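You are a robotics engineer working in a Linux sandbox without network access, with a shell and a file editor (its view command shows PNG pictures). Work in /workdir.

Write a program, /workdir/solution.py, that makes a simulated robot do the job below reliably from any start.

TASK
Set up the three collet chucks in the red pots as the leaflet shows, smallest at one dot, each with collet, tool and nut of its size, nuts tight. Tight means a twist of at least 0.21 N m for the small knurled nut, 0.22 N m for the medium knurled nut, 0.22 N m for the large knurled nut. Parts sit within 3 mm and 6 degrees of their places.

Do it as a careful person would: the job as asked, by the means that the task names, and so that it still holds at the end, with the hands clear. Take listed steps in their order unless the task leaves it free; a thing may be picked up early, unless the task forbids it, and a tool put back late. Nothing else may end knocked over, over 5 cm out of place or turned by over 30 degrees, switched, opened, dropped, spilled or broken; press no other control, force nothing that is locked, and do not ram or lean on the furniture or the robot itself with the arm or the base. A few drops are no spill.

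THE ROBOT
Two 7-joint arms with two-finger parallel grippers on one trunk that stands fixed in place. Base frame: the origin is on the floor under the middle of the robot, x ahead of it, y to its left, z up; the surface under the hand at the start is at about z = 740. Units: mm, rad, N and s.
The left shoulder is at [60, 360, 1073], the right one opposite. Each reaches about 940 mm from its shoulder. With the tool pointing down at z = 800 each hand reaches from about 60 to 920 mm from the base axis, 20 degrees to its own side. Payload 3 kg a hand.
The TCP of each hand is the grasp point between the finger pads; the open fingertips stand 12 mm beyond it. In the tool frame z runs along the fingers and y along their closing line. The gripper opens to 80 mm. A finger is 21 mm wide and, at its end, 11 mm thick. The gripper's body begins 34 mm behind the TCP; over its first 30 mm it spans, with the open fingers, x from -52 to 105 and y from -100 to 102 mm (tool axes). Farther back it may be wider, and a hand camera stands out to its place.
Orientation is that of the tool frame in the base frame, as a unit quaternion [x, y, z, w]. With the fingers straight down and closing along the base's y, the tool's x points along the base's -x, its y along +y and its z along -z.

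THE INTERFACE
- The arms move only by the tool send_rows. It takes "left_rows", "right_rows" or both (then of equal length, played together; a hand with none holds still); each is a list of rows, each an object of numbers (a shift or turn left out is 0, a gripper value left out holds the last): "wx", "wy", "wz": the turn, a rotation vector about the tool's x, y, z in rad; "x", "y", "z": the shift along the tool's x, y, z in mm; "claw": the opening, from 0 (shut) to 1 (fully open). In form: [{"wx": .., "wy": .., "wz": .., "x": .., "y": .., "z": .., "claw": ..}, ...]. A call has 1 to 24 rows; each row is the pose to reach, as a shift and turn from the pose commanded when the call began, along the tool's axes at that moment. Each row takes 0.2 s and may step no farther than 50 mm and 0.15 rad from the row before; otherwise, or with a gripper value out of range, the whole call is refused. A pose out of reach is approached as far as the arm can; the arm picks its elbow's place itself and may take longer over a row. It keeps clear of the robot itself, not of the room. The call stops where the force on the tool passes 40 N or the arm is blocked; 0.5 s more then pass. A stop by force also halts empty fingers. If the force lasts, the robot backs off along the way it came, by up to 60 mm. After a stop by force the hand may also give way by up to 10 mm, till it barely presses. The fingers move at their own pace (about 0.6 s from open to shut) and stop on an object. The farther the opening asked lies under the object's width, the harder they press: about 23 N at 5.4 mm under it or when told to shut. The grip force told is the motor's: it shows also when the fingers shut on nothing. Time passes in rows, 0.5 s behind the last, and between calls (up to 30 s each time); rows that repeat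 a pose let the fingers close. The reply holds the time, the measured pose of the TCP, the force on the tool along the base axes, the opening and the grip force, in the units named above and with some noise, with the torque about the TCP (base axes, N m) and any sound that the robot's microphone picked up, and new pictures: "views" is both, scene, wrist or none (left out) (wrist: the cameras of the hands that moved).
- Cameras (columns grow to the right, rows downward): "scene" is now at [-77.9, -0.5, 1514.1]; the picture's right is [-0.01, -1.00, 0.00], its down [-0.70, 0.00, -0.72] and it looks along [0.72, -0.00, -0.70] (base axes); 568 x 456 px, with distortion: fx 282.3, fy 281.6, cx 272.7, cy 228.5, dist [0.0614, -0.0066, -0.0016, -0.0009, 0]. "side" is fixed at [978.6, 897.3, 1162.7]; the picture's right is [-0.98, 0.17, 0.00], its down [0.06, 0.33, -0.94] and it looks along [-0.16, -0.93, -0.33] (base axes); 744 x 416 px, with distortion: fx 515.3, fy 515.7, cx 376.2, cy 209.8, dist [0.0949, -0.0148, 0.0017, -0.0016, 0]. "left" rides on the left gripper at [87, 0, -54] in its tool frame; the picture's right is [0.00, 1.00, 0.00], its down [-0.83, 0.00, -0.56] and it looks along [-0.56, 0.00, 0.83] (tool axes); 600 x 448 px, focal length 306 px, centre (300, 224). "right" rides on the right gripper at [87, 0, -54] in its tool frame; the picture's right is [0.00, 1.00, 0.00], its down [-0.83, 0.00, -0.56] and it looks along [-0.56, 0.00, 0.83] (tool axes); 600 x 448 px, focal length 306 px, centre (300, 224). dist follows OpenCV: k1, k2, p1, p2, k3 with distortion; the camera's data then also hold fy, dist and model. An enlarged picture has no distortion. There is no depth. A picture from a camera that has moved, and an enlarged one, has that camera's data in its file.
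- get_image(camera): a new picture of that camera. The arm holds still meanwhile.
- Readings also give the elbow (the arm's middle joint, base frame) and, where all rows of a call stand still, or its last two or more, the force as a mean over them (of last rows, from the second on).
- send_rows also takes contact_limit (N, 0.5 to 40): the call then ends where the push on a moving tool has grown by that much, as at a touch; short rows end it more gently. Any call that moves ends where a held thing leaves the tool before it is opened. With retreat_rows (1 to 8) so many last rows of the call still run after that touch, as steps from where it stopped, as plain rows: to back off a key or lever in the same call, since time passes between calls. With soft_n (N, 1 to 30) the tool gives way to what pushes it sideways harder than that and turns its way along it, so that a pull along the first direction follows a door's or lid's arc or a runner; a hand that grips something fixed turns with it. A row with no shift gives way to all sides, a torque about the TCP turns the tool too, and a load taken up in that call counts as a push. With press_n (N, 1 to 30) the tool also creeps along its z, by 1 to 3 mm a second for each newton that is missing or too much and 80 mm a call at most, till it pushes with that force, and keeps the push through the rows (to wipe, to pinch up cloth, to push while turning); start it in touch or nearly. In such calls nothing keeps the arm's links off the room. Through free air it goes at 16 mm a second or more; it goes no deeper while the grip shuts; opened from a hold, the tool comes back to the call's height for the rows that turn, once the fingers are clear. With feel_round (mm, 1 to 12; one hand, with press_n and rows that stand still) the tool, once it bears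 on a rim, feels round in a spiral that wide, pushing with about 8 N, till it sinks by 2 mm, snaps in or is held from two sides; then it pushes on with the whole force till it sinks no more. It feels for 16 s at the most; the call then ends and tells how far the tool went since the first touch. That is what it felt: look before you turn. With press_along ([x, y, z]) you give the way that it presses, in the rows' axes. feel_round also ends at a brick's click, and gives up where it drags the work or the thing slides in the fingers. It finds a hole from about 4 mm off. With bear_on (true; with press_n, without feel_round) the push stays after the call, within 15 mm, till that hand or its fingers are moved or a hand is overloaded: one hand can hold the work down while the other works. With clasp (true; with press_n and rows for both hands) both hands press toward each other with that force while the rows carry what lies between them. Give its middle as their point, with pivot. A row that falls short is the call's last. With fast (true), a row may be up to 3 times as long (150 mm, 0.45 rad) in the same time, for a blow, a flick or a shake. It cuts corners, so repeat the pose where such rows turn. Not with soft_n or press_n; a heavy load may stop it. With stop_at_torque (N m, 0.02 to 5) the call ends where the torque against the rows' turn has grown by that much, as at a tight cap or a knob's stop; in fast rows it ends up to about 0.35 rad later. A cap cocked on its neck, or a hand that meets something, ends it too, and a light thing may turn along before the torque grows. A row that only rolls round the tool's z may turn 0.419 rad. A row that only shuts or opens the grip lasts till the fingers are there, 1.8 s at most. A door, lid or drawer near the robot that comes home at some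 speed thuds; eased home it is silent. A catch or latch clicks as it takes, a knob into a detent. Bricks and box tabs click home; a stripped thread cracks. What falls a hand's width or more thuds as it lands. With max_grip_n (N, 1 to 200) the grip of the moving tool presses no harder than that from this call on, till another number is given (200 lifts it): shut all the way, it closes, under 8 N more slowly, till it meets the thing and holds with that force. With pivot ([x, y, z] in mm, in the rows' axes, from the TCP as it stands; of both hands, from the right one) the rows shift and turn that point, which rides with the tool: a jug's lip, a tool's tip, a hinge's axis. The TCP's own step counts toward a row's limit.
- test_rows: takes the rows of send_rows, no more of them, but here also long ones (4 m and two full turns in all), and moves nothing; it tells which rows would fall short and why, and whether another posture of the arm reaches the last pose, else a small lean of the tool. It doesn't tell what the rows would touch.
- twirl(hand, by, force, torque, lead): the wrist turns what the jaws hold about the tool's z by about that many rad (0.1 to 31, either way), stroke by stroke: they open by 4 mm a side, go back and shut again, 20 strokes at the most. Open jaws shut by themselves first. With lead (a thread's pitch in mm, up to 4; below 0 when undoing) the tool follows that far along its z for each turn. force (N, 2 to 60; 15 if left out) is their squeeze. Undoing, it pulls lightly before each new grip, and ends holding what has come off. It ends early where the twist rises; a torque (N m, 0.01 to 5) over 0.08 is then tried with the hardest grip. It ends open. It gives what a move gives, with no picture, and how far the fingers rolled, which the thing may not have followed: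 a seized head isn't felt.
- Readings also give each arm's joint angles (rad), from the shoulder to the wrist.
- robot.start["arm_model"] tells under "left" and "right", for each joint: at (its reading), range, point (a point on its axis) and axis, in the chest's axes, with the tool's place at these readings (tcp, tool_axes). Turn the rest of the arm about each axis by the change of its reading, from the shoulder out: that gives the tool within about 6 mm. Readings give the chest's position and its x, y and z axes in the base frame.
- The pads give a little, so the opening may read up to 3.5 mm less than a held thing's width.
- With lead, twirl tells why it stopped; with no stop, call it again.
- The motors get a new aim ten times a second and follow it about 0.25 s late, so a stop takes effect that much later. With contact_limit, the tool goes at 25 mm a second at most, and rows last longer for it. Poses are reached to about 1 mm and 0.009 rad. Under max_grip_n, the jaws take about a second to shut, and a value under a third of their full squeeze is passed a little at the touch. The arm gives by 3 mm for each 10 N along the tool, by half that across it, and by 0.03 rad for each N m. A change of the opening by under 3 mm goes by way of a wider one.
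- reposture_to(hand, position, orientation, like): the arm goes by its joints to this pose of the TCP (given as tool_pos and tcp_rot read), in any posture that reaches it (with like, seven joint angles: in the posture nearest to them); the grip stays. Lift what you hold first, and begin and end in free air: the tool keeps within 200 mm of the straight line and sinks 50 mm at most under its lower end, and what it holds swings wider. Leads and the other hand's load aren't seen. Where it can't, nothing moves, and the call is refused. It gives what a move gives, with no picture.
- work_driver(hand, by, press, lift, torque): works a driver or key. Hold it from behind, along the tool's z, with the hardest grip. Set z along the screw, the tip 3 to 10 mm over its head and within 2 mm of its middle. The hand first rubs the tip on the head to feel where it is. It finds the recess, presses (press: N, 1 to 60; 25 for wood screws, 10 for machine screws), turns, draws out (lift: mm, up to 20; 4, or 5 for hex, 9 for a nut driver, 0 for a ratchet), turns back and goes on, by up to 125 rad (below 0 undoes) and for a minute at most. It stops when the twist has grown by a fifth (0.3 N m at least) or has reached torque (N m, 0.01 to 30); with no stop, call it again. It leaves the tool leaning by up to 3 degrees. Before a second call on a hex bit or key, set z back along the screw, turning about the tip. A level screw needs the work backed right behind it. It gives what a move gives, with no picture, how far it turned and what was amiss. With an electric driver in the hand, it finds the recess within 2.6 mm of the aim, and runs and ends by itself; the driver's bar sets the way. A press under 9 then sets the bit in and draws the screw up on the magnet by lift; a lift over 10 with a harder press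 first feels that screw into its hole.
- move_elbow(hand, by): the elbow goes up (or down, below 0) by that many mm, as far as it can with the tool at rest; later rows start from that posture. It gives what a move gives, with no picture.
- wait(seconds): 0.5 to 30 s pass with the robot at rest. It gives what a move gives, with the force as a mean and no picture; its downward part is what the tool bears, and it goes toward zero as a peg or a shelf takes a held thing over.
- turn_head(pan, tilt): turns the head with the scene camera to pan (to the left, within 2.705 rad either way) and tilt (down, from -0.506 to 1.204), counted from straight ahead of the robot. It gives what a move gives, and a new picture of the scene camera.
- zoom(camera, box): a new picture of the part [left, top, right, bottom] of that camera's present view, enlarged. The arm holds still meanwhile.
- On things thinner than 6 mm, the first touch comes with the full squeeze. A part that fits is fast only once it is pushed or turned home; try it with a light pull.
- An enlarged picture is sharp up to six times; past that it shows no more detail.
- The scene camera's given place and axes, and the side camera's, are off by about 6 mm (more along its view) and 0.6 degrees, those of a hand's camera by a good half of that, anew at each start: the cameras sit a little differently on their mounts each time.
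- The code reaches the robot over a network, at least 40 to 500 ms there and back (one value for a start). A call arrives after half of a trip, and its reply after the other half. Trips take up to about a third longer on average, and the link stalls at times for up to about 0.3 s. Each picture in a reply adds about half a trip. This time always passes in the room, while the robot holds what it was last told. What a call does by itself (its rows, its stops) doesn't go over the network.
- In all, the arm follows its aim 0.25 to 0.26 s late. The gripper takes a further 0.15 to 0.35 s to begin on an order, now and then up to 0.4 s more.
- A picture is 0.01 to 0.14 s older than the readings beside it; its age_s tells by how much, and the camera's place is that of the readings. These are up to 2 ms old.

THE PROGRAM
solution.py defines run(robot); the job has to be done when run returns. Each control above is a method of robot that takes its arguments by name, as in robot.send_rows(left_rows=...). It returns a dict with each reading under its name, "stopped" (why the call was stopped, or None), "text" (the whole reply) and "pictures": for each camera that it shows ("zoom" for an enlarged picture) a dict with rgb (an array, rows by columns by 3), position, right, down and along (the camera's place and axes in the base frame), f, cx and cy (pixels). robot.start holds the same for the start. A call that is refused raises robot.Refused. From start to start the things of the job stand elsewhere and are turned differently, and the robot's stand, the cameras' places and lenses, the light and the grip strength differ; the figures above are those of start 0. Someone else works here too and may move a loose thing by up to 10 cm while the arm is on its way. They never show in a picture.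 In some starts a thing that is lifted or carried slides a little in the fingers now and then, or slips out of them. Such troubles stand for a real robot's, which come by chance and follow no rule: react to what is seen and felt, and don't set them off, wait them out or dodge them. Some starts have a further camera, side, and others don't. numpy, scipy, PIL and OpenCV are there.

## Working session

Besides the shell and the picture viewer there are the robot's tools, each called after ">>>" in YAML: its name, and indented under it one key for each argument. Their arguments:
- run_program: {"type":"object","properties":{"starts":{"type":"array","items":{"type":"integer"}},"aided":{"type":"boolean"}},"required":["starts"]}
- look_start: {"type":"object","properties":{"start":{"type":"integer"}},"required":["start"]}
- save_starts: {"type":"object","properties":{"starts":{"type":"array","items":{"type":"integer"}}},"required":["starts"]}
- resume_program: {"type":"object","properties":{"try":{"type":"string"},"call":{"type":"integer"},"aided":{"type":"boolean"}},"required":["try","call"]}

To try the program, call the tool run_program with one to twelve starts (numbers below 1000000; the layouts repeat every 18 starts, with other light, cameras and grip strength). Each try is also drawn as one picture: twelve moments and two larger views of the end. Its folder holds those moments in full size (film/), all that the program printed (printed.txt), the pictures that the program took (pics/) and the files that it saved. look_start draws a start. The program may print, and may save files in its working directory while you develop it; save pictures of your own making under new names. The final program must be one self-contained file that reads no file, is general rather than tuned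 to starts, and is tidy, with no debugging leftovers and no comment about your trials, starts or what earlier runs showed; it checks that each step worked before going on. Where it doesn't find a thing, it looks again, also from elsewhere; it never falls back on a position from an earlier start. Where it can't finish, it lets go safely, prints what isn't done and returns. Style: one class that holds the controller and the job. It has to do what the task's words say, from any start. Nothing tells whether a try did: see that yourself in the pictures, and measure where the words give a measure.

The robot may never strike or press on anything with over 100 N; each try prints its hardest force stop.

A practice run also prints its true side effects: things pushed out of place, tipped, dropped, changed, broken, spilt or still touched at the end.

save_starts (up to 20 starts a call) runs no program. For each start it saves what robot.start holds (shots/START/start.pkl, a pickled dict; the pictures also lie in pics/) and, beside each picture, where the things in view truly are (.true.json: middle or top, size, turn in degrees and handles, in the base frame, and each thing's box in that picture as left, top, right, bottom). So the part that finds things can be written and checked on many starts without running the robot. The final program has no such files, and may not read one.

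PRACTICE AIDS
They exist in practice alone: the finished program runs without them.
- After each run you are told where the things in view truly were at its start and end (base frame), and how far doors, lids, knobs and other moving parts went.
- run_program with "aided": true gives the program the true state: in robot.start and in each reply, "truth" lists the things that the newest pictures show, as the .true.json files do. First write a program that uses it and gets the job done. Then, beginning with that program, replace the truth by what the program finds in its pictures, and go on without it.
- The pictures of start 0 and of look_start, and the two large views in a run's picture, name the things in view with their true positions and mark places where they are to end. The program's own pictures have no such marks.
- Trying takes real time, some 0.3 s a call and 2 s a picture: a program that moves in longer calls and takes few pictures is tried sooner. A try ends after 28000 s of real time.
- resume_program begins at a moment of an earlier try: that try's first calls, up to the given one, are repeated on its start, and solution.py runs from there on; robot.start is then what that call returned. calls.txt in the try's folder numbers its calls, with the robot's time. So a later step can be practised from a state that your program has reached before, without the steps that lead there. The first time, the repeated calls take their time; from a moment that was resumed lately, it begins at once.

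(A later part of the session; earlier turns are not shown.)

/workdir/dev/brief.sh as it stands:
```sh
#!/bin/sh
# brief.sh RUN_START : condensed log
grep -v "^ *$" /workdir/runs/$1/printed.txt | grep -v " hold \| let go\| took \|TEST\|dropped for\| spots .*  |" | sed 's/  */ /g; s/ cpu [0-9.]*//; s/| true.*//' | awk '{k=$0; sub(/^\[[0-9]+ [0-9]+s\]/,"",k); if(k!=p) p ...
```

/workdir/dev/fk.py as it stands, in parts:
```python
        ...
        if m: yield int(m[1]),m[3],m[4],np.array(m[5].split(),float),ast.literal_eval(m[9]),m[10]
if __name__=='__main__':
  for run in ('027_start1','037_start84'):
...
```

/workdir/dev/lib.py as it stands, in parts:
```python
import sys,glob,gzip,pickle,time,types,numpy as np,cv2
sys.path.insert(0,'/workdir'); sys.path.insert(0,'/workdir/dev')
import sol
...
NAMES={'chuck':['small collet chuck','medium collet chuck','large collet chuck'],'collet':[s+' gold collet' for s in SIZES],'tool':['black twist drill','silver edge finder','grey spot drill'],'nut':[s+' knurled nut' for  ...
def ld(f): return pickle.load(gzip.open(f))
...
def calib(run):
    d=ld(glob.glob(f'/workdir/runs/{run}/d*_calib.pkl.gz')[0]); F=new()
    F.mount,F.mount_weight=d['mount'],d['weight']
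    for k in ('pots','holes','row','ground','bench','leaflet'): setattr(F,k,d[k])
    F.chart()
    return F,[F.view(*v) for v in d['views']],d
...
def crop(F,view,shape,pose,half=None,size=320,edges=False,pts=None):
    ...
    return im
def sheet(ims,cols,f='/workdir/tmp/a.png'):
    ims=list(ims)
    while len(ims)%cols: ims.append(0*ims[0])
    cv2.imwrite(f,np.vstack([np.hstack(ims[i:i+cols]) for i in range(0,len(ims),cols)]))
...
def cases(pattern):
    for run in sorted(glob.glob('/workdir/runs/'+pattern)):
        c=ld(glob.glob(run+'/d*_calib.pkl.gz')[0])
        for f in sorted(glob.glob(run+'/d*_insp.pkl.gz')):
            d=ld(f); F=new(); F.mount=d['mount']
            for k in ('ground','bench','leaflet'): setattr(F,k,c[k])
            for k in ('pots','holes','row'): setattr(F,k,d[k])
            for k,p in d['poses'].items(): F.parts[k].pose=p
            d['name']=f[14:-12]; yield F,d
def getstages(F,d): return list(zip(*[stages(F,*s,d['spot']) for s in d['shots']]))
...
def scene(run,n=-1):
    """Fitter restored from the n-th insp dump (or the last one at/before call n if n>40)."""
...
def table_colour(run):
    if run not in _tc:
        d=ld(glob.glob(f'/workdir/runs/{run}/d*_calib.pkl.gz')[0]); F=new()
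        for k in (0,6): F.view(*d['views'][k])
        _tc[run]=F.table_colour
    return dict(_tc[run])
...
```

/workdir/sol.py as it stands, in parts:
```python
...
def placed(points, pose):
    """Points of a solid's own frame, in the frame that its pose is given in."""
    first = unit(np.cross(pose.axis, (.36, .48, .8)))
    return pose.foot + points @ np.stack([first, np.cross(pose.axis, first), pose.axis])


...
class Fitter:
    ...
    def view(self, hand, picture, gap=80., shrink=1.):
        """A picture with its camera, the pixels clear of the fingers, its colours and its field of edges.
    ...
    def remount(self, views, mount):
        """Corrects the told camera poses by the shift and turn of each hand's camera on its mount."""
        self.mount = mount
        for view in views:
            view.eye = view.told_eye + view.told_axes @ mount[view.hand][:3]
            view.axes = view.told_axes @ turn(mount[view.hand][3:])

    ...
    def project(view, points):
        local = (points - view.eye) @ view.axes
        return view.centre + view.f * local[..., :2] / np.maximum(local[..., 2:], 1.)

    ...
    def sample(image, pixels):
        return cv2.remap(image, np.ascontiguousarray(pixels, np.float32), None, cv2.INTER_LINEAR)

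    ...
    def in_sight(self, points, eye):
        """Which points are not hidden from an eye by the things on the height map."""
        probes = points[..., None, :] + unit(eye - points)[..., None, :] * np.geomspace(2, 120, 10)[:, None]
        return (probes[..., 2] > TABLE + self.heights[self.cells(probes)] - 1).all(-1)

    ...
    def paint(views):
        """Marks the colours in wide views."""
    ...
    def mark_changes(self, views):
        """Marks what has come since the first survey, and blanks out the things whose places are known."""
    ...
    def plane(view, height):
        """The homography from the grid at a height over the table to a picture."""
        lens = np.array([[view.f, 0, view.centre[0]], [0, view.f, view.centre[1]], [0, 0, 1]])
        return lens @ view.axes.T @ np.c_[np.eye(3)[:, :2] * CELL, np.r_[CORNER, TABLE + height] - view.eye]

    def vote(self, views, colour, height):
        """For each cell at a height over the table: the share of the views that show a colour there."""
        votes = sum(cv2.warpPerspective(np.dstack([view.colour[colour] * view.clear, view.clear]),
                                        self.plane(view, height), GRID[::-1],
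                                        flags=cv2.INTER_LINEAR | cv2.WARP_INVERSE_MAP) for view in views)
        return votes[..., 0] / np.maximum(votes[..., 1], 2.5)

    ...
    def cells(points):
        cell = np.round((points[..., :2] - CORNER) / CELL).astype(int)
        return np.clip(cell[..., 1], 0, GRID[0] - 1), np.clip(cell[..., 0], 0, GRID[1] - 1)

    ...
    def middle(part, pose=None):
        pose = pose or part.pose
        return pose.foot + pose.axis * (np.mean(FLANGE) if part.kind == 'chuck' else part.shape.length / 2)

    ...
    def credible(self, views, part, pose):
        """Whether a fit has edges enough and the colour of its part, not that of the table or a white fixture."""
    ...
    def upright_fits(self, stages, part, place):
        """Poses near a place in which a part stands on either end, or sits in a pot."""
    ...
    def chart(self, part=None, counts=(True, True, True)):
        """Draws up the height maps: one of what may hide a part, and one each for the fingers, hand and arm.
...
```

```bash
cd /workdir && cat > dev/s1.py <<'E'
from lib import *
def survey_case(f):
    run=f.split('/')[-2]; F,V,c=calib(run); d=ld(f); F.mount=d['mount']
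    for k in ('pots','holes','row'): setattr(F,k,d[k])
    V=V[:12]; F.remount(V,F.mount)
    F.first_survey=[Record(tone=v.tone,plane=F.plane(v,0)) for v in V]
    for k,p in d['poses'].items(): F.parts[k].pose=p; F.parts[k].first=d['firsts'][k]; F.parts[k].done=d['done'][k]
    views=[F.view(*v) for v in d['views']]; F.paint(views); F.chart(); return F,views,V,d
if __name__=='__main__':
    ims=[]
    for f,at in (('runs/038_start14/d0860_survey.pkl.gz',(454,-158)),('runs/038_start6/d0710_survey.pkl.gz',(381,35))):
        F,views,V,d=survey_case('/workdir/'+f); F.mark_changes(views)
        votes=np.max([F.vote(views,'new',h)*(abs(F.ground+8-h)<9) for h in (5,14,20,38,64)],0)
        im=cv2.applyColorMap((votes*255).clip(0,255).astype(np.uint8),cv2.COLORMAP_TURBO); im[~F.bench|F.leaflet]//=2
        r,c=F.cells(np.array(at)); cv2.circle(im,(int(c),int(r)),25,(255,255,255)); ims.append(im)
        print(f,[(n,d['truth'][n]['centre']) for n in NAMES['tool']],votes[r-3:r+4,c-3:c+4].max())
        cr=[]
        for v,o in zip(views,V):
            u=F.project(v,np.r_[at,745]); 
            def cut(im): return cv2.resize(cv2.getRectSubPix(np.ascontiguousarray(im),(60,60),tuple(map(float,u))),(120,120),interpolation=cv2.INTER_NEAREST)
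            m=np.dstack([v.colour['new']*255,v.clear*100,v.colour['blue']*255]).astype(np.uint8)
            cr.append(np.vstack([cut(v.rgb[...,::-1]),cut(m)]))
        ims.append(np.hstack(cr))
    cv2.imwrite('/workdir/tmp/a.png',np.vstack([np.pad(np.hstack(ims[::2]),((0,0),(0,380),(0,0))),ims[1],ims[3]]))
E
export OMP_NUM_THREADS=1 OPENBLAS_NUM_THREADS=1; cd dev && timeout 300 python s1.py
```

```text
runs/038_start14/d0860_survey.pkl.gz [('black twist drill', [570.0, 39.0, 871.0]), ('silver edge finder', [439.0, -202.0, 775.0]), ('grey spot drill', [660.0, -330.0, 781.0])] 0.0
runs/038_start6/d0710_survey.pkl.gz [('black twist drill', [381.0, 35.0, 744.0]), ('silver edge finder', [660.0, -224.0, 780.0]), ('grey spot drill', [660.0, -280.0, 781.0])] 0.8333333
```

View /workdir/tmp/a.png

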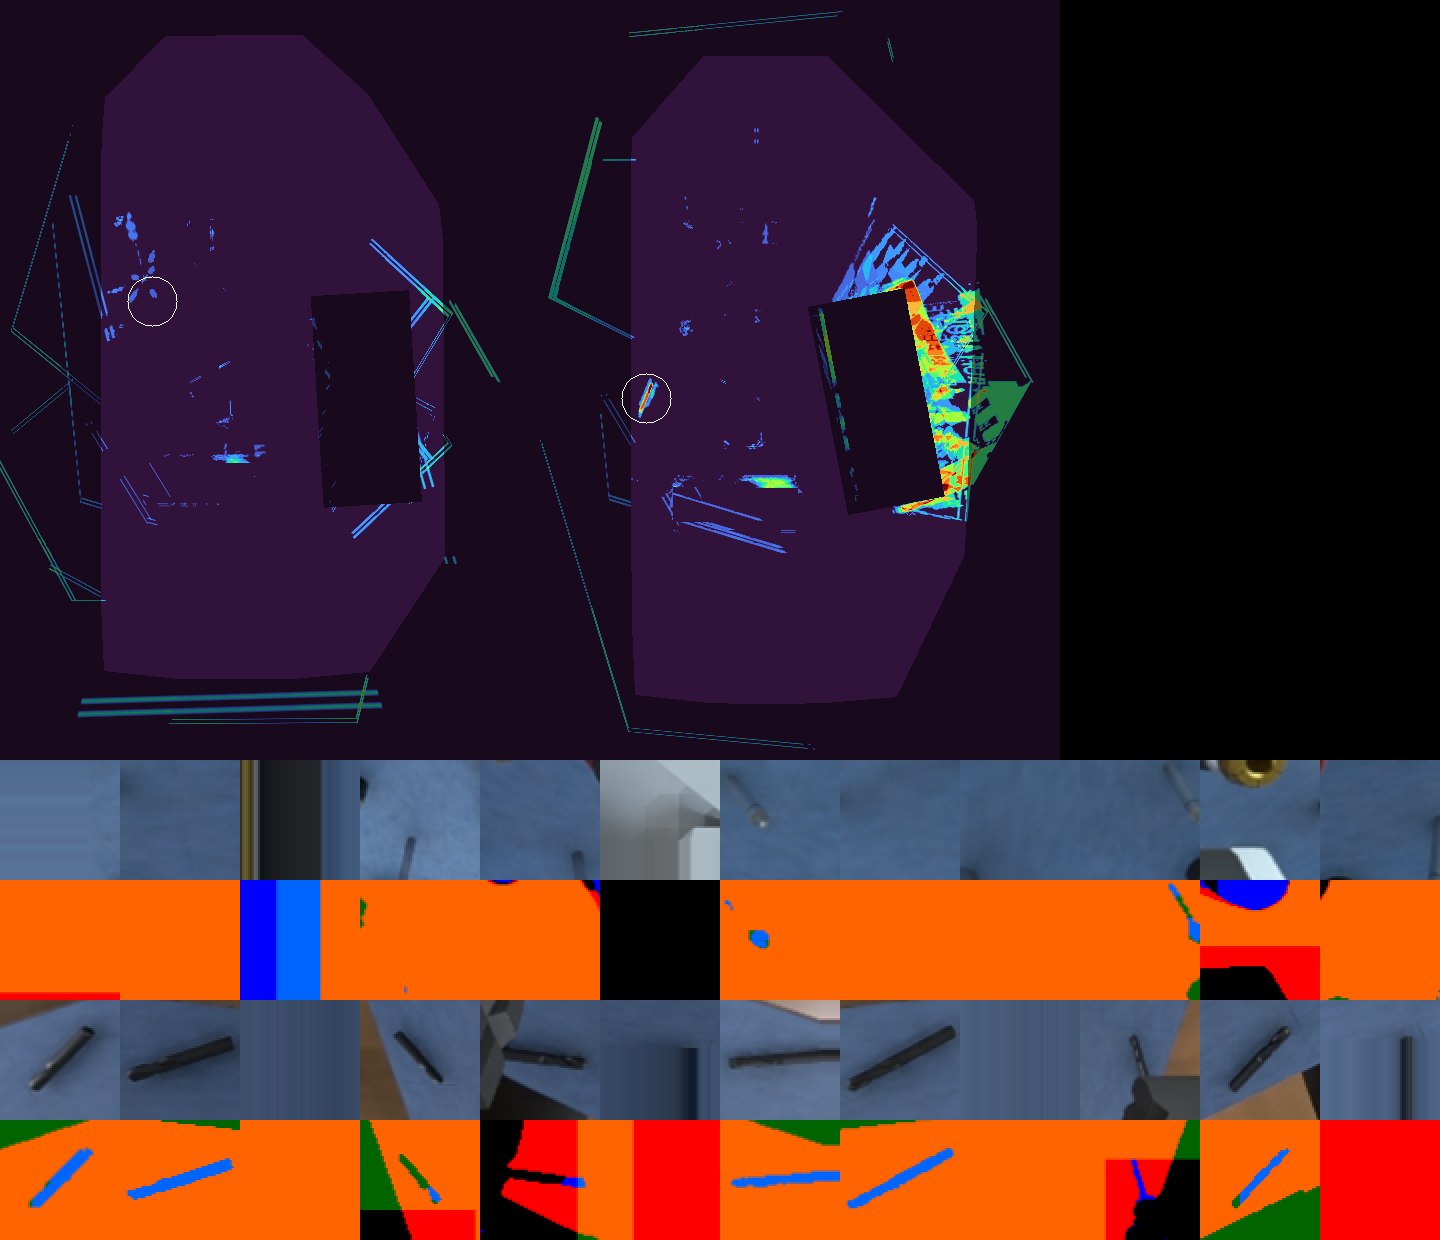

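```bash
cd /workdir/dev && export OMP_NUM_THREADS=1 OPENBLAS_NUM_THREADS=1; timeout 300 python - <<'E'
from lib import *
prev=None
for f in sorted(glob.glob('/workdir/runs/038_start6/d*.pkl.gz')):
    n=int(f.split('/d')[-1][:4])
    if n>720: break
    if 'insp' not in f and 'survey' not in f and 'calib' not in f: continue
    d=ld(f); t={k:(v['centre'],v.get('yaw')) for k,v in d['truth'].items() if not any(k in v2 for v2 in NAMES.values())}
    if t!=prev: print(n,t if prev is None else {k:v for k,v in t.items() if prev.get(k)!=v})
    prev=t
E
awk '$1>=546 && $1<=576' ../runs/038_start6/log.txt | cut -c1-230
```

```text
104 {'leaflet': ([842.0, 44.0, 873.0], -101.0)}
575 {'leaflet': ([907.0, 32.0, 873.0], -112.0)}
548 836 send_rows left 14  [721.2  152.2  915.3   -1.6   -0.02  -0.01] [-0.6, 0.0, -0.7] 80.0 0.0 [0.229, 0.609, 0.084, 1.602, -0.026, 0.934, -1.288] [300.5, 297.6, 1285.2] 
549 839 send_rows left 14  [732.9  155.   817.5   -0.11  -0.05   0.  ] [-0.2, -0.4, 0.8] 80.0 0.1 [0.475, 0.791, -0.206, 1.597, 0.204, 0.724, 0.068] [321.0, 248.3, 1238.4] 
550 840 send_rows left 1  [731.8  154.7  792.7   -0.12  -0.05   0.  ] [-0.6, 0.8, 0.4] 80.0 0.0 [0.468, 0.836, -0.195, 1.59, 0.209, 0.688, 0.065] [327.1, 242.6, 1224.5] 
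553 843 send_rows left 1  [731.6  154.8  793.8   -0.12  -0.05   0.  ] [0.2, 0.0, 0.8] 72.3 0.0 [0.468, 0.833, -0.195, 1.59, 0.209, 0.689, 0.065] [325.8, 243.9, 1225.5] 
554 846 send_rows left 8 6 [733.2  155.1  756.8   -0.12  -0.05   0.  ] [-0.7, 0.3, 0.2] 72.3 0.1 [0.454, 0.913, -0.18, 1.552, 0.216, 0.648, 0.061] [337.6, 239.6, 1200.4] 
555 846 send_rows left 1 4 [731.7  155.5  753.    -0.12  -0.05   0.  ] [-0.3, 0.2, 0.5] 72.3 0.0 [0.454, 0.916, -0.178, 1.557, 0.218, 0.639, 0.059] [334.1, 243.0, 1201.2] 
556 849 send_rows left 19 3 [741.9  154.6  752.6   -0.12  -0.05   0.  ] [0.9, 0.6, 0.7] 72.3 0.1 [0.445, 0.944, -0.178, 1.503, 0.215, 0.663, 0.063] [341.7, 239.3, 1193.6] stopped in row 12 (left hand): the force on the tool change
557 851 send_rows left 1  [741.3  154.4  753.4   -0.12  -0.05   0.  ] [-1.1, -0.2, 0.6] 6.8 20.9 [0.445, 0.942, -0.178, 1.503, 0.215, 0.667, 0.061] [339.9, 241.0, 1192.1] 
558 854 send_rows left 7  [731.7  155.   783.4   -0.12  -0.06  -0.01] [-0.2, -1.0, 0.4] 6.8 20.9 [0.454, 0.85, -0.18, 1.59, 0.211, 0.663, 0.058] [330.3, 246.0, 1222.8] 
559 858 send_rows left 17  [ 441.9  -218.5   789.1    -0.11   -0.05    0.  ] [0.5, 0.5, 0.0] 6.8 20.8 [1.11, 0.817, -0.131, 1.62, 0.082, 0.681, 0.846] [197.2, 106.0, 1231.4] 
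560 858 send_rows left 1  [ 440.5  -218.4   784.1    -0.11   -0.05    0.  ] [0.0, 0.2, -0.6] 6.8 21.0 [1.108, 0.826, -0.127, 1.62, 0.084, 0.67, 0.846] [199.4, 107.7, 1226.0] 
561 860 send_rows left 6 4 [ 441.2  -218.5   756.6    -0.12   -0.04    0.  ] [-0.2, -0.9, 0.8] 6.8 21.1 [1.094, 0.885, -0.113, 1.59, 0.089, 0.648, 0.833] [206.3, 100.1, 1209.1] 
562 862 send_rows left 3 4 [ 440.1  -218.    753.9    -0.11   -0.05    0.  ] [0.2, -0.3, 1.2] 6.8 21.2 [1.103, 0.887, -0.12, 1.599, 0.086, 0.628, 0.846] [199.6, 101.2, 1210.7] 
563 863 send_rows left 1  [ 440.1  -217.8   753.6    -0.11   -0.06    0.  ] [-0.2, 0.3, 0.4] 78.0 0.1 [1.103, 0.887, -0.122, 1.6, 0.084, 0.627, 0.846] [199.6, 101.2, 1210.7] 
564 865 send_rows left 3  [ 440.8  -217.2   797.7    -0.11   -0.06    0.  ] [0.2, -0.8, -0.5] 78.0 0.0 [1.108, 0.794, -0.129, 1.637, 0.075, 0.682, 0.848] [194.0, 113.8, 1232.6] 
566 866 send_rows left 4  [ 403.7  -217.6   837.5    -0.      0.     -0.01] [-0.2, 0.1, -0.7] 78.0 0.0 [1.14, 0.677, -0.119, 1.716, 0.119, 0.752, 0.958] [176.8, 123.8, 1268.1] 
567 867 send_rows left 1  [ 405.4  -218.3   835.5    -0.      0.01    0.01] [0.7, 0.0, -0.5] 78.0 0.0 [1.14, 0.688, -0.122, 1.702, 0.113, 0.766, 0.962] [180.7, 121.5, 1264.5] 
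571 872 send_rows left 12  [ 405.4  -228.    835.6    -1.31    0.      0.01] [-0.5, -0.3, 0.5] 78.0 0.0 [0.946, 0.707, 0.11, 1.665, -0.112, 0.778, -0.201] [207.9, 137.2, 1259.6] 
572 876 send_rows left 12  [ 405.2  -237.3   875.5    -2.61   -0.      0.01] [0.1, 0.5, 0.0] 78.0 0.1 [0.717, 0.698, 0.391, 1.628, -0.319, 0.874, -1.382] [233.1, 165.4, 1266.8] 
573 876 send_rows left 1  [ 406.   -238.1   874.7    -2.61    0.     -0.  ] [0.5, -0.5, -0.2] 78.0 0.0 [0.723, 0.705, 0.387, 1.614, -0.323, 0.888, -1.381] [235.7, 165.7, 1267.3] 
```

```bash
cd /workdir/runs/038_start6 && ls | grep -v "^d[0-9]"; ls film; sed -n '545,576p' calls.txt | cut -c1-200; ls pics | awk -F_ '$1>=520 && $1<=580' | head -30
```

```text
calls.txt
film
film.png
log.txt
pics
printed.txt
solution.py
00_0s.png
01_70s.png
02_153s.png
03_305s.png
04_585s.png
05_806s.png
06_1106s.png
07_1514s.png
08_2067s.png
09_2414s.png
10_2818s.png
11_3244s.png
545 817.8 s wait
546 818.0 s zoom
547 831.9 s test_rows
548 835.5 s send_rows
549 839.1 s send_rows
550 840.2 s send_rows
551 841.4 s wait
552 841.6 s zoom
553 843.2 s send_rows
554 845.5 s send_rows
555 846.4 s send_rows
556 849.4 s send_rows
557 851.4 s send_rows
558 853.5 s send_rows
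559 857.6 s send_rows
560 858.5 s send_rows
561 860.5 s send_rows
562 861.8 s send_rows
563 863.3 s send_rows
564 864.6 s send_rows
565 864.9 s test_rows
566 866.4 s send_rows
567 867.3 s send_rows
568 868.5 s wait
569 868.7 s zoom
570 869.2 s test_rows
571 872.3 s send_rows
572 875.5 s send_rows
573 876.4 s send_rows
574 877.6 s wait
575 877.8 s zoom
576 880.2 s test_rows
522_zoom.json
522_zoom.png
528_zoom.json
528_zoom.png
533_left.json
533_left.png
537_left.json
537_left.png
542_left.json
542_left.png
547_left.json
547_left.png
552_left.json
552_left.png
556_left.json
556_left.png
562_right.json
562_right.png
567_right.json
567_right.png
571_right.json
571_right.png
576_right.json
576_right.png
580_right.json
580_right.png
```

```bash
cd /workdir/dev && export OMP_NUM_THREADS=1 OPENBLAS_NUM_THREADS=1; cat > s2.py <<'E'
from lib import *
# leaflet moves in all aided runs
for run in sorted(glob.glob('/workdir/runs/*_start*')):
    fs=sorted(glob.glob(run+'/d*_insp.pkl.gz'))
    if len(fs)<2: continue
    try: a,b=ld(fs[0])['truth'],ld(fs[-1])['truth']
    except Exception as e: continue
    if not a or 'leaflet' not in a: continue
    o=[(k,a[k]['centre'],b[k]['centre'],a[k].get('yaw'),b[k].get('yaw')) for k in a if k in b and not any(k in v for v in NAMES.values()) and np.linalg.norm(np.subtract(a[k]['centre'],b[k]['centre']))>1]
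    print(run[14:],o,flush=True)
E
timeout 500 python s2.py | awk '{printf "%s; ", $0}'
```

```text
012_start1 []; 017_start0 []; 017_start11 []; 017_start17 []; 017_start4 []; 017_start7 []; 017_start8 []; 018_start3 []; 019_start0 [('leaflet', [368.0, -147.0, 873.0], [356.0, -139.0, 873.0], 96.0, 94.0)]; 019_start10 []; 019_start11 []; 019_start13 []; 019_start17 []; 019_start2 []; 019_start3 []; 019_start5 []; 019_start6 []; 019_start7 []; 019_start8 []; 019_start9 []; 025_start0 []; 025_start12 []; 025_start13 []; 025_start17 []; 025_start4 []; 025_start8 []; 026_start10 []; 026_start14 [('leaflet', [883.0, 37.0, 873.0], [885.0, 38.0, 873.0], -94.0, -93.0)]; 026_start15 []; 026_start16 []; 026_start2 []; 026_start7 [('leaflet', [946.0, 88.0, 873.0], [955.0, 88.0, 873.0], -92.0, -93.0)]; 027_start1 []; 027_start11 []; 027_start14 []; 027_start3 []; 027_start6 []; 027_start9 []; 028_start19 []; 028_start21 []; 028_start23 []; 028_start24 []; 028_start27 []; 028_start29 []; 029_start38 []; 029_start41 []; 029_start43 []; 029_start46 []; 029_start50 []; 029_start52 []; 032_start38 []; 032_start41 []; 032_start43 []; 032_start50 []; 033_start38 []; 033_start41 [('leaflet', [895.0, -2.0, 873.0], [901.0, -1.0, 873.0], -91.0, -90.0)]; 033_start43 []; 034_start54 []; 034_start59 []; 034_start60 []; 034_start61 []; 034_start62 []; 034_start65 []; 034_start67 []; 034_start71 []; 036_start0 []; 036_start10 []; 036_start6 []; 036_start73 []; 036_start74 []; 036_start75 []; 036_start76 []; 036_start86 []; 036_start87 []; 036_start88 []; 036_start9 []; 037_start10 []; 037_start59 []; 037_start61 [('leaflet', [946.0, 88.0, 873.0], [947.0, 89.0, 873.0], -92.0, -92.0)]; 037_start73 []; 037_start75 []; 037_start84 [('leaflet', [935.0, 48.0, 873.0], [937.0, 47.0, 873.0], -85.0, -85.0)];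 037_start87 []; 037_start9 []; 038_start10 []; 038_start14 []; 038_start43 []; 038_start6 [('leaflet', [842.0, 44.0, 873.0], [907.0, 32.0, 873.0], -101.0, -112.0)]; 038_start61 []; 038_start75 []; 038_start84 []; 038_start9 []; 
```

```bash
cd /workdir/runs/038_start6 && grep -n "zoom\|get_image" calls.txt | awk '{print $1}' | cut -d: -f2 > /tmp/cz; ls pics/*.png | sort -t/ -k2 -n | grep -v "^pics/000" > /tmp/pz; paste /tmp/cz /tmp/pz | awk '$1>525 && $1<580'; cd /workdir/dev; python - <<'E'
import cv2,numpy as np
L=[l.split() for l in __import__('subprocess').getoutput('paste /tmp/cz /tmp/pz').split('\n')]
ims=[cv2.resize(cv2.imread('/workdir/runs/038_start6/'+p),(450,336)) for c,p in L if 535<int(c)<560]
ims+=[cv2.resize(cv2.imread('/workdir/runs/038_start6/film/'+p),(450,336)) for p in ('05_806s.png','06_1106s.png')]
while len(ims)%3: ims.append(0*ims[0])
cv2.imwrite('/workdir/tmp/a.png',np.vstack([np.hstack(ims[i:i+3]) for i in range(0,len(ims),3)]))
E
```

```text
527	pics/580_right.png
531	pics/584_right.png
539	pics/593_zoom.png
546	pics/600_zoom.png
552	pics/606_zoom.png
569	pics/624_zoom.png
575	pics/630_zoom.png
```

View /workdir/tmp/a.png

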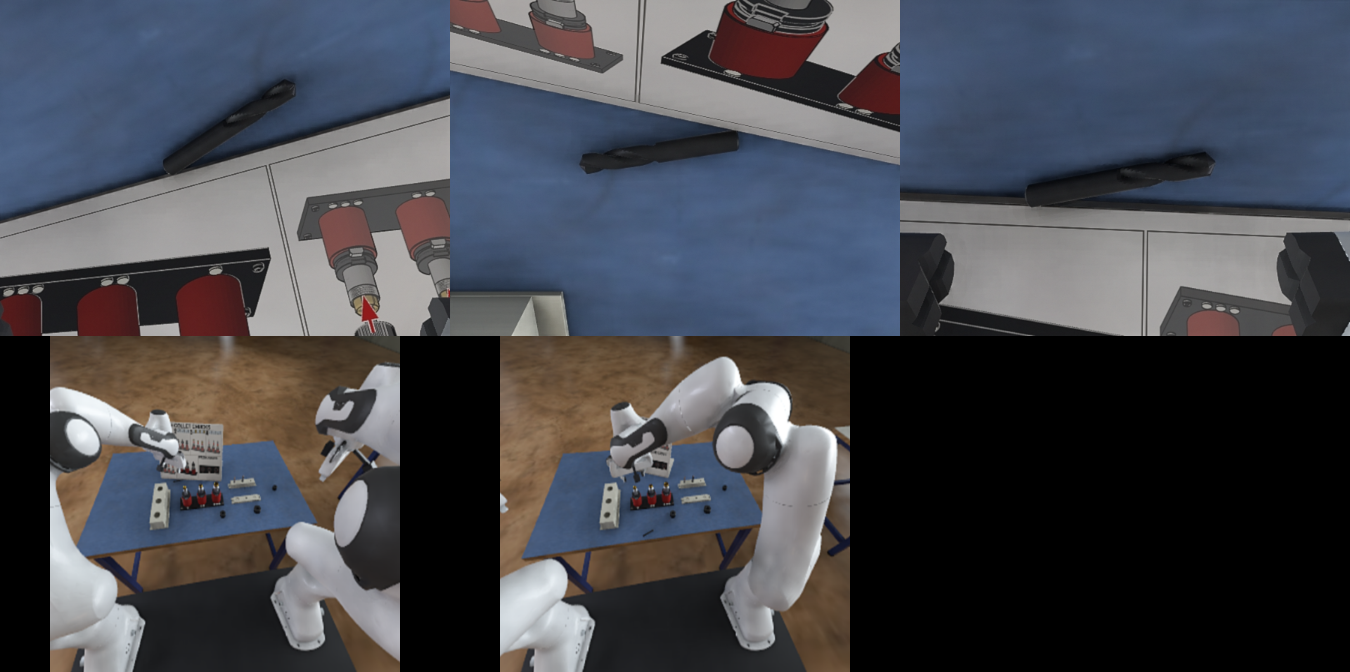

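```bash
cd /workdir/dev && export OMP_NUM_THREADS=1 OPENBLAS_NUM_THREADS=1; cat > s3.py <<'E'
from lib import *
ims=[]
def colours(F,views,part,pose):
    points, colours = placed(part.shape.cloud[::3] * (.8, .8, 1), pose), np.zeros((1, 4))
    for view in views:
        seen = F.sample(np.dstack([view.tone, view.bare]), F.project(view, points)[None])[0]
        colours = np.vstack([colours, seen[F.in_sight(points, view.eye)]])
    return np.median(colours,0)[:3],colours[:,3].mean()
for run,n,key in (('038_start14',792,('tool',1)),('038_start14',764,('tool',1))):
    F,d=scene(run,n); F.table_colour=table_colour(run); part=F.parts[key]; F.chart(part); S=getstages(F,d)
    for p in F.upright_fits(S,part,d['spot'][:2]): print(p.foot,p.match,p.merit,colours(F,S[0],part,p),d['truth'][NAMES['tool'][1]]['centre'])
    p=F.upright_fits(S,part,d['spot'][:2])[0]
    ims+=[crop(F,v,part.shape,p,pts=False) for v in S[-1]]
sheet(ims,4)
E
timeout 300 python s3.py; sh brief.sh 038_start61 150 | awk 'f||/PLAN medium tool/{f=1; print}' | head -30
```

```text
[ 439.38 -201.83  740.  ] 0.5262653000250174 43.11346567563232 (array([72.1 , 83.55, 96.94]), np.float64(0.4838760253142275)) [439.0, -202.0, 775.0]
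[ 439.38 -201.83  740.  ] 0.5262653000250174 43.11346567563232 (array([72.1 , 83.55, 96.94]), np.float64(0.4838760253142275)) [439.0, -202.0, 775.0]
[ 607.73 -142.85  750.  ] 0.507524104161441 40.61660372829776 (array([68.88, 77.04, 85.26]), np.float64(0.17727474440315752)) [608.0, -143.0, 785.0]
[ 607.71 -142.84  750.  ] 0.5079419897867548 40.67156806923377 (array([68.88, 77.  , 85.26]), np.float64(0.17709464597822477)) [608.0, -143.0, 785.0]
[783 1076s] PLAN medium tool right (0, 0, None) [ 709.3 -223.86 800.25 -0.79 -0. 0. ] [619.08 -0.15 889.25 -0.79 -0. 0. ] 26 26 cost 0.1
[793 1093s] DROP at [621.1 0.2 939.6 -0.78 -0. -0. ]
[806 1109s] insp tool [ 709. -224. 780.]
[806 1109s] spots tool (620,0)0 
[817 1121s] insp tool [620. 0. 869.]
[872 1195s] spots tool (710,-336)-46 (710,-224)-60 (620,0)0 (620,-90)0 (620,90)0 
[883 1210s] insp tool [ 710. -336. 780.]
[894 1223s] insp tool [ 710. -224. 780.]
[906 1237s] insp tool [620. 0. 869.]
[917 1249s] insp tool [620. -90. 869.]
[917 1249s] spots tool (620,0)0 
[928 1262s] insp tool [620. 0. 869.]
[984 1337s] spots tool (710,-336)-49 (710,-224)-60 (620,0)0 (620,-90)0 (620,90)0 
[995 1352s] insp tool [ 710. -336. 780.]
[1007 1367s] insp tool [ 710. -224. 780.]
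[1017 1379s] insp tool [620. 0. 869.]
[1028 1392s] insp tool [620. -90. 869.]
[1028 1392s] spots tool (620,0)0 
[1038 1399s] insp tool [620. 0. 869.]
[1094 1475s] spots tool (710,-336)-45 (710,-224)-60 (620,0)0 (620,-90)0 (620,90)0 
[1105 1491s] insp tool [ 710. -336. 780.]
[1116 1503s] insp tool [ 710. -224. 780.]
[1127 1516s] insp tool [620. 0. 869.]
[1138 1528s] insp tool [620. -90. 869.]
[1138 1528s] spots tool (620,0)0 
[1149 1540s] insp tool [620. 0. 869.]
[1204 1615s] spots tool (710,-336)-49 (710,-224)-63 (620,0)0 (620,-90)0 (620,90)0 
[1215 1631s] insp tool [ 710. -336. 780.]
[1227 1648s] insp tool [ 710. -224. 780.]
[1238 1662s] insp tool [620. 0. 869.]
```

View /workdir/tmp/a.png

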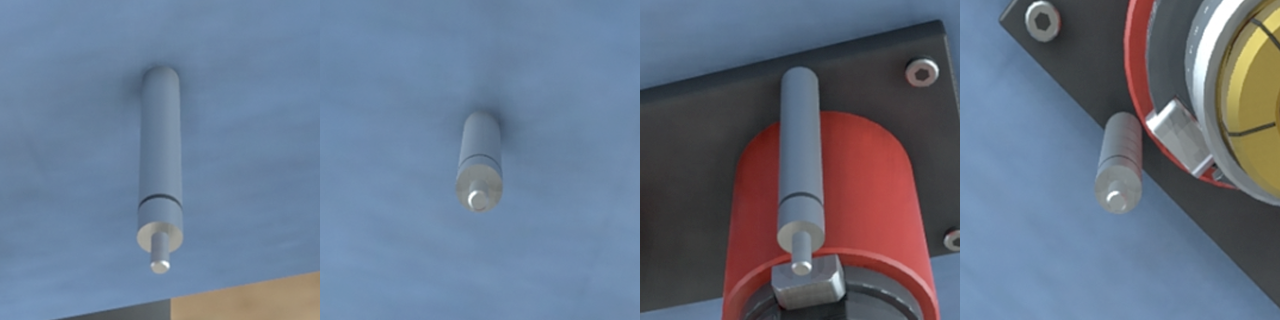

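```bash
cd /workdir/dev && export OMP_NUM_THREADS=1 OPENBLAS_NUM_THREADS=1; cat > s4.py <<'E'
from lib import *
ims=[]
for run,n,key in (('038_start61',817,('tool',1)),('038_start61',906,('tool',1))):
    F,d=scene(run,n); F.table_colour=table_colour(run); part=F.parts[key]; F.chart(part); S=getstages(F,d)
    t=time.time(); fits=F.upright_fits(S,part,d['spot'][:2])
    for p in fits: print(p.foot,p.axis,F.middle(part,p),p.match,p.merit,F.credible(S[0],part,p),d['truth'][NAMES['tool'][1]]['centre'],time.time()-t)
    p=max(fits,key=lambda p:p.merit)
    ims+=[crop(F,v,part.shape,p,half=60) for v in S[-1]]
sheet(ims,4)
E
timeout 300 python s4.py; sh brief.sh 038_start43 190 | awk 'f||/NOPLAN/{f=1; print}' | grep -v "insp tool\|spots" | head -50; cat z6.py
```

```text
[620.35  -1.91 842.  ] [0. 0. 1.] [620.35  -1.91 877.  ] 0.1150550944040315 -8.760316198220188 False [623.0, -5.0, 895.0] 0.0792849063873291
[618.82  -0.04 834.  ] [0. 0. 1.] [618.82  -0.04 869.  ] 0.11050308874564788 -8.516081173018975 False [623.0, -5.0, 895.0] 0.0811147689819336
[616.91  -1.9  834.  ] [0. 0. 1.] [616.91  -1.9  869.  ] 0.09718636531789202 -9.739739855518197 False [623.0, -5.0, 895.0] 0.07913661003112793
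[616.76  -2.29 842.  ] [0. 0. 1.] [616.76  -2.29 877.  ] 0.07660130454223887 -12.6109084291632 False [623.0, -5.0, 895.0] 0.08081817626953125
[537 732s] NOPLAN small tool
[538 732s] ESCAPE small tool right [694.09 -52.96 753.79 -0.12 0.1 0. ] [-19.36 2.36 -0. ] [486.83 62.14 753.79 -0.12 0.1 0. ] 72 cost 4.7
the fingers missed the small tool; trying again
[560 783s] = small tool [668. -41. 743.] t89 m0.63 E[ 1.1 -0.4 -1. ] tt90
[560 783s] NOPLAN small tool
[561 783s] ESCAPE small tool right [680.76 -41.31 754.65 3.15 -0.2 0. ] [-15. -0.12 0. ] [486.84 59.95 756.16 4.2 -0.2 0. ] 72 cost 6.4
the fingers missed the small tool; trying again
[583 825s] = small tool [667. -28. 743.] t89 m0.67 E[ 0.8 -0.2 -1. ] tt90
[584 825s] ESCAPE small tool right [679.96 -28.05 755.67 3.15 -0.35 0. ] [-16. -0.13 0. ] [486.58 59.49 757.18 4.2 -0.35 0. ] 72 cost 13.5
[595 850s] send_rows stopped in row 1 (right hand): the force on the tool passed its limit at 40 N (the readings are from [676.0, -28.5, 757.4] [0.7, 0.1, 1.0] 11.9 
[691 988s] = small tool [666. -25. 745.] t90 m0.71 E[ 0.3 -0.1 0.7] tt90
[691 988s] NOPLAN small tool
[692 988s] ESCAPE small tool right [685.46 -24.97 755.67 3.15 -0.35 0. ] [-22. -0.11 0. ] [486.57 59.49 755.67 4.19 -0.35 0. ] 72 cost 11.8
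the small tool may have been moved; trying again
[709 1022s] = small tool [667. -25. 744.] t88 m0.65 E[ 0.7 -0.2 -0.4] tt90
[709 1022s] NOPLAN small tool
[710 1022s] ESCAPE small tool right [679.83 -25. 755.67 3.15 -0.35 0. ] [-16. -0.2 0. ] [486.59 59.48 756.91 4.2 -0.35 0. ] 72 cost 11.9
the fingers missed the small tool; trying again
[732 1064s] = small tool [666. -23. 744.] t90 m0.75 E[ 0.3 -0.1 0.5] tt90
[732 1064s] NOPLAN small tool
[733 1064s] ESCAPE small tool right [685.4 -23.05 755.67 3.14 -0.35 0. ] [-22. -0.04 0. ] [486.56 59.5 755.67 4.19 -0.35 0. ] 72 cost 17.1
the fingers missed the small tool; trying again
[756 1109s] = small tool [666. 1. 744.] t90 m0.68 E[ 0.2 -1.4 0.2] tt90
no way was found to grip the small tool; trying again
[767 1127s] = small tool [668. 2. 740.] t89 m0.50 E[ 1.6 0.1 -4. ] tt90
no way was found to grip the small tool; trying again
[778 1148s] = small tool [666. 2. 744.] t90 m0.48 E[ 0.1 -0.2 -0.1] tt90
[779 1148s] PLAN medium tool right (0, 0, None) [ 710.06 -224.34 800.25 2.62 -0. 0. ] [619.67 0.16 889.25 2.62 -0. 0. ] 26 26 cost 0.1
[812 1191s] = medium tool [619. 0. 869.] t0 m0.48 E[0.2 0. 0. ] tt0
[813 1191s] PLAN large tool right (0, 0, None) [ 710.08 -280.53 802.25 0. -0. 0. ] [619.9 -90.54 889.25 0. -0. 0. ] 28 28 cost 0.1
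[843 1232s] = large tool [620. -91. 868.] t0 m0.54 E[-0.3 -0.6 0. ] tt0
no way was found to grip the small tool; trying again
[854 1251s] = small tool [666. 0. 744.] t90 m0.68 E[ 0.4 -1.7 0.4] tt90
no way was found to grip the small tool; trying again
[869 1278s] = small tool [667. 2. 742.] t90 m0.53 E[ 0.8 -0.2 -1.9] tt90
[871 1289s] SHORT right [ 350. -520. 1080. 0.6 0. 0. ] [ 1. -1. 4.4 0. 0. 0. ] [-0.065, -0.754, -0.389, 2.669, -0.283, 1.206, -0.855]
no way was found to grip the small tool; trying again
[883 1303s] = small tool [667. 2. 742.] t90 m0.51 E[ 0.8 -0.1 -1.5] tt90
[884 1303s] ESCAPE small tool left [679.95 1.86 755.67 -3.14 -0.35 0. ] [-16. 0.01 0. ] [486.56 -45.5 757.3 -4.19 -0.35 0. ] 72 cost 10.7
the small tool may have been moved; trying again
[902 1336s] = small tool [667. 2. 743.] t90 m0.68 E[ 0.7 0.1 -1.4] tt90
[902 1336s] NOPLAN small tool
[903 1336s] ESCAPE small tool left [679.78 2.15 755.67 -3.14 -0.35 0. ] [-16. -0.03 0. ] [486.55 -45.5 756.99 -4.19 -0.35 0. ] 72 cost 13.3
the fingers missed the small tool; trying again
[925 1380s] = small tool [667. 20. 742.] t89 m0.65 E[ 0.9 -0.2 -1.7] tt90
[925 1380s] NOPLAN small tool
[926 1380s] ESCAPE small tool left [679.99 19.84 755.67 -3.14 -0.35 0. ] [-16. -0.06 0. ] [486.55 -45.51 757.69 -4.18 -0.35 0. ] 72 cost 15.3
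the fingers missed the small tool; trying again
[950 1426s] = small tool [667. 16. 742.] t89 m0.73 E[ 0.3 -0.9 -1.6] tt90
[950 1426s] NOPLAN small tool
from lib import *
for run,n,key,pose,res in pickle.load(open('/workdir/tmp/noplan.pkl','rb')):
    F,d=scene(run,n); F.ground[F.ground==np.float32(11.4)]=10; p=F.parts[key]; p.pose=pose; p.pose.slots=None; p.doubtful=False; F.spots=[s for s in F.spots if not F.explained(s)]
    for q in F.parts.values(): q.first=q.pose and q.first
    F.chart(p,(False,True,True)); o=''; t=time.time()
    for f in [F.pinches]+([F.nudges] if hasattr(F,'nudges') else []):
        P=sorted((m for h in HANDS for m in f(p,h)),key=lambda x:x.cost); o+=f' | {len(P):4d}'+(f' {P[0].cost:4.1f} {P[0].hand[0]} lean{P[0].take[4]:5.2f} gap{P[0].open:3.0f} s{np.linalg.norm(P[0].sidle):3.0f}' if P else ' '*29)
    print(f'{time.time()-t:3.0f}s',run.ljust(12),str(n).rjust(4),key[0][:4],key[1],str(F.middle(p).round()).ljust(18),o,res,flush=True)
```

View /workdir/tmp/a.png

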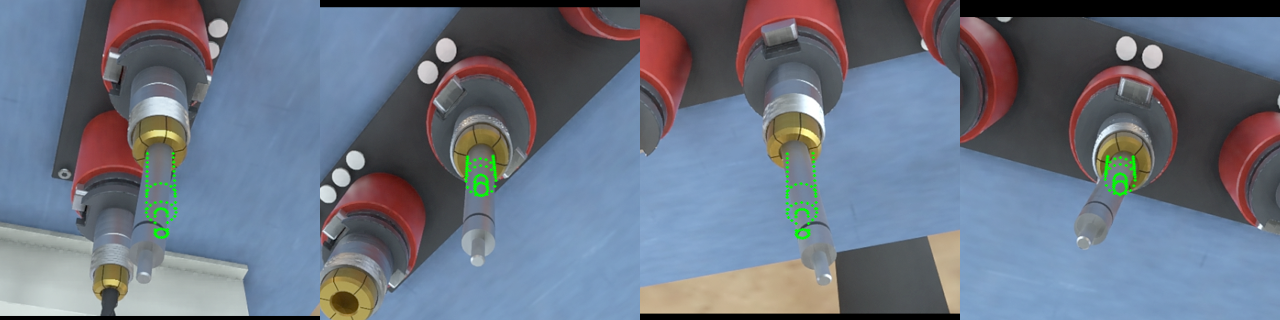

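```bash
cd /workdir && n=$(grep -n "passed its limit" runs/038_start61/log.txt | head -1 | cut -d: -f1); sed -n "$((n-14)),$((n+2))p" runs/038_start61/log.txt | sed 's/  */ /g' | cut -c1-125; grep -B8 -A4 "passed its limit" runs/038_start61/printed.txt | sed 's/  */ /g' | cut -c1-200; cat dev/ed.py
```

```text
713 973 send_rows left 12 [452.8 -26.6 874. -3.67 0. -0. ] [0.0, 1.0, -0.3] 78.2 0.1 [0.161, 0.38, 0.609, 2.21, -0.368, 0.644
714 973 send_rows left 1 [453.1 -28.9 875.1 -3.66 0. -0. ] [0.0, 0.0, 0.4] 78.2 0.1 [0.164, 0.384, 0.609, 2.201, -0.367, 0.65
718 986 send_rows left 19 [470.1 -39.6 801.8 -1.64 -0.01 -0.01] [0.5, -0.3, -0.9] 78.2 0.1 [0.637, 0.524, 0.126, 2.122, -0.10
719 990 send_rows left 20 [489.3 -49.4 793.1 0.54 -0. -0. ] [-0.4, 0.3, -0.4] 78.2 0.1 [1.079, 0.611, -0.305, 2.03, 0.335, 0.
720 991 send_rows left 1 [487.9 -50.4 792.8 0.54 -0. -0. ] [-0.5, -1.2, -0.1] 78.2 0.1 [1.082, 0.609, -0.305, 2.032, 0.333, 0
723 994 send_rows left 1 [488.7 -49.9 793. 0.54 -0.01 -0. ] [0.4, 0.3, 1.2] 23.8 0.1 [1.087, 0.611, -0.311, 2.032, 0.326, 0.5
724 996 send_rows left 8 6 [487.7 -49.6 755.9 0.54 -0.01 -0. ] [0.1, 0.0, 0.4] 23.8 0.1 [1.058, 0.693, -0.272, 2.005, 0.356, 
725 997 send_rows left 1 4 [489.1 -50.9 752.7 0.55 -0. 0.01] [0.8, 0.4, -0.2] 23.8 0.1 [1.052, 0.705, -0.269, 1.991, 0.361, 0
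726 998 send_rows left 1 [488.8 -50.3 752.6 0.55 -0. 0.01] [0.5, 0.0, -0.4] 6.7 32.7 [1.051, 0.705, -0.269, 1.993, 0.363, 0.4
727 999 send_rows left 3 [488.7 -50.3 782. 0.55 -0. 0.01] [-0.1, -0.3, -0.3] 6.7 32.2 [1.072, 0.635, -0.295, 2.018, 0.335, 0.
728 1002 send_rows left 10 [488.8 -47.6 793.3 -0.52 0. -0. ] [0.5, 0.3, -0.1] 6.7 32.1 [0.859, 0.579, -0.094, 2.044, 0.117, 0
729 1002 send_rows left 1 [488.3 -48.1 793.4 -0.53 -0. 0. ] [0.2, -0.4, -0.6] 6.7 32.1 [0.869, 0.578, -0.103, 2.047, 0.103, 0
732 1006 send_rows left 8 4 [487.8 -49. 755.9 -0.53 -0. 0. ] [0.4, -0.1, -0.5] 6.7 31.9 [0.855, 0.668, -0.086, 2.018, 0.113, 
733 1007 send_rows left 3 4 [488.5 -47.2 752.7 -0.53 0. -0. ] [0.2, 0.4, 2.7] 6.7 32.2 [0.845, 0.674, -0.079, 2.014, 0.119, 0
734 1008 send_rows left 1 [487.4 -46.9 751.8 -0.53 0. -0. ] [-0.8, 0.6, 2.0] 24.5 0.1 [0.848, 0.674, -0.08, 2.018, 0.117, 0.4
735 1010 send_rows left 3 [488.1 -46.3 797.4 -0.53 0. -0. ] [1.5, 0.1, 0.1] 22.4 0.0 [0.855, 0.567, -0.093, 2.051, 0.101, 0.5
737 1012 send_rows left 4 [457.5 -29.3 836.1 -0.53 -0. -0. ] [0.1, -0.4, 0.0] 80.0 0.1 [0.88, 0.408, -0.099, 2.197, 0.08, 0.5
[689 915s] ESCAPE small tool left [487.51 -50.68 755.02 -1.03 0.25 0. ] [-1.93 3.22 -0. ] [486.48 -45.47 755.78 -1.03 0.25 0. ] 72 cost 1.2 cpu 19.9
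[698 954s] took 64.2 32.2 N
[703 960s] let go [486.9 -46.1 756. -1.03 0.25 -0. ]
[716 974s] = small tool [488. -50. 743.] t90 m0.64 E[-0.6 0.2 -0.7] tt90
[717 974s] PLAN small tool left (1, 90, None) [488.38 -49.78 752.85 0.54 -0. 0. ] [488. -48. 752.8 -0.52 -0. 0. ] 24 24 cost 13.5 cpu 5.7
[726 998s] took 6.7 32.7 N
[731 1004s] hold [488. -48. 784.] t90 m0.00 E[ 0.1 0. -0.9] tt90 | seen [488. -48. 785.] t90 m0.30 E[ 0.5 -0.1 0. ] tt90
[733 1007s] let go [488.5 -47.2 752.7 -0.53 0. -0. ]
[734 1008s] send_rows stopped in row 1 (left hand): the force on the tool passed its limit at 40 N (the readings are from [487.4, -46.9, 751.8] [-0.8, 0.6, 2.0] 24.5 
[746 1022s] = small tool [488. -46. 745.] t88 m0.67 E[-0.3 0.3 0.9] tt90
[749 1032s] PLAN small tool right (0, -45, None) [472.86 -37.01 756.74 2.61 0.75 0. ] [620.92 87.77 888.3 2.09 -0.79 0. ] 24 24 cost 5.6 cpu 1.2
[759 1047s] took 6.6 31.6 N
[765 1055s] hold [620. 90. 919.] t0 m0.00 E[ 1. -0.6 0.4] tt2 | seen [620. 91. 920.] t0 m0.49 E[ 1.1 -0.4 1.3] tt2
def edit(f,*pairs):
    f='/workdir/src/'+f; s=open(f).read()
    for a,b in pairs:
        assert s.count(a)==1,(f,a,s.count(a))
        s=s.replace(a,b)
    open(f,'w').write(s)
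def between(f,a,b,new):
    f='/workdir/src/'+f; s=open(f).read(); i=s.index(a); j=s.index(b,i) if b else len(s)
    open(f,'w').write(s[:i]+new+s[j:])
```

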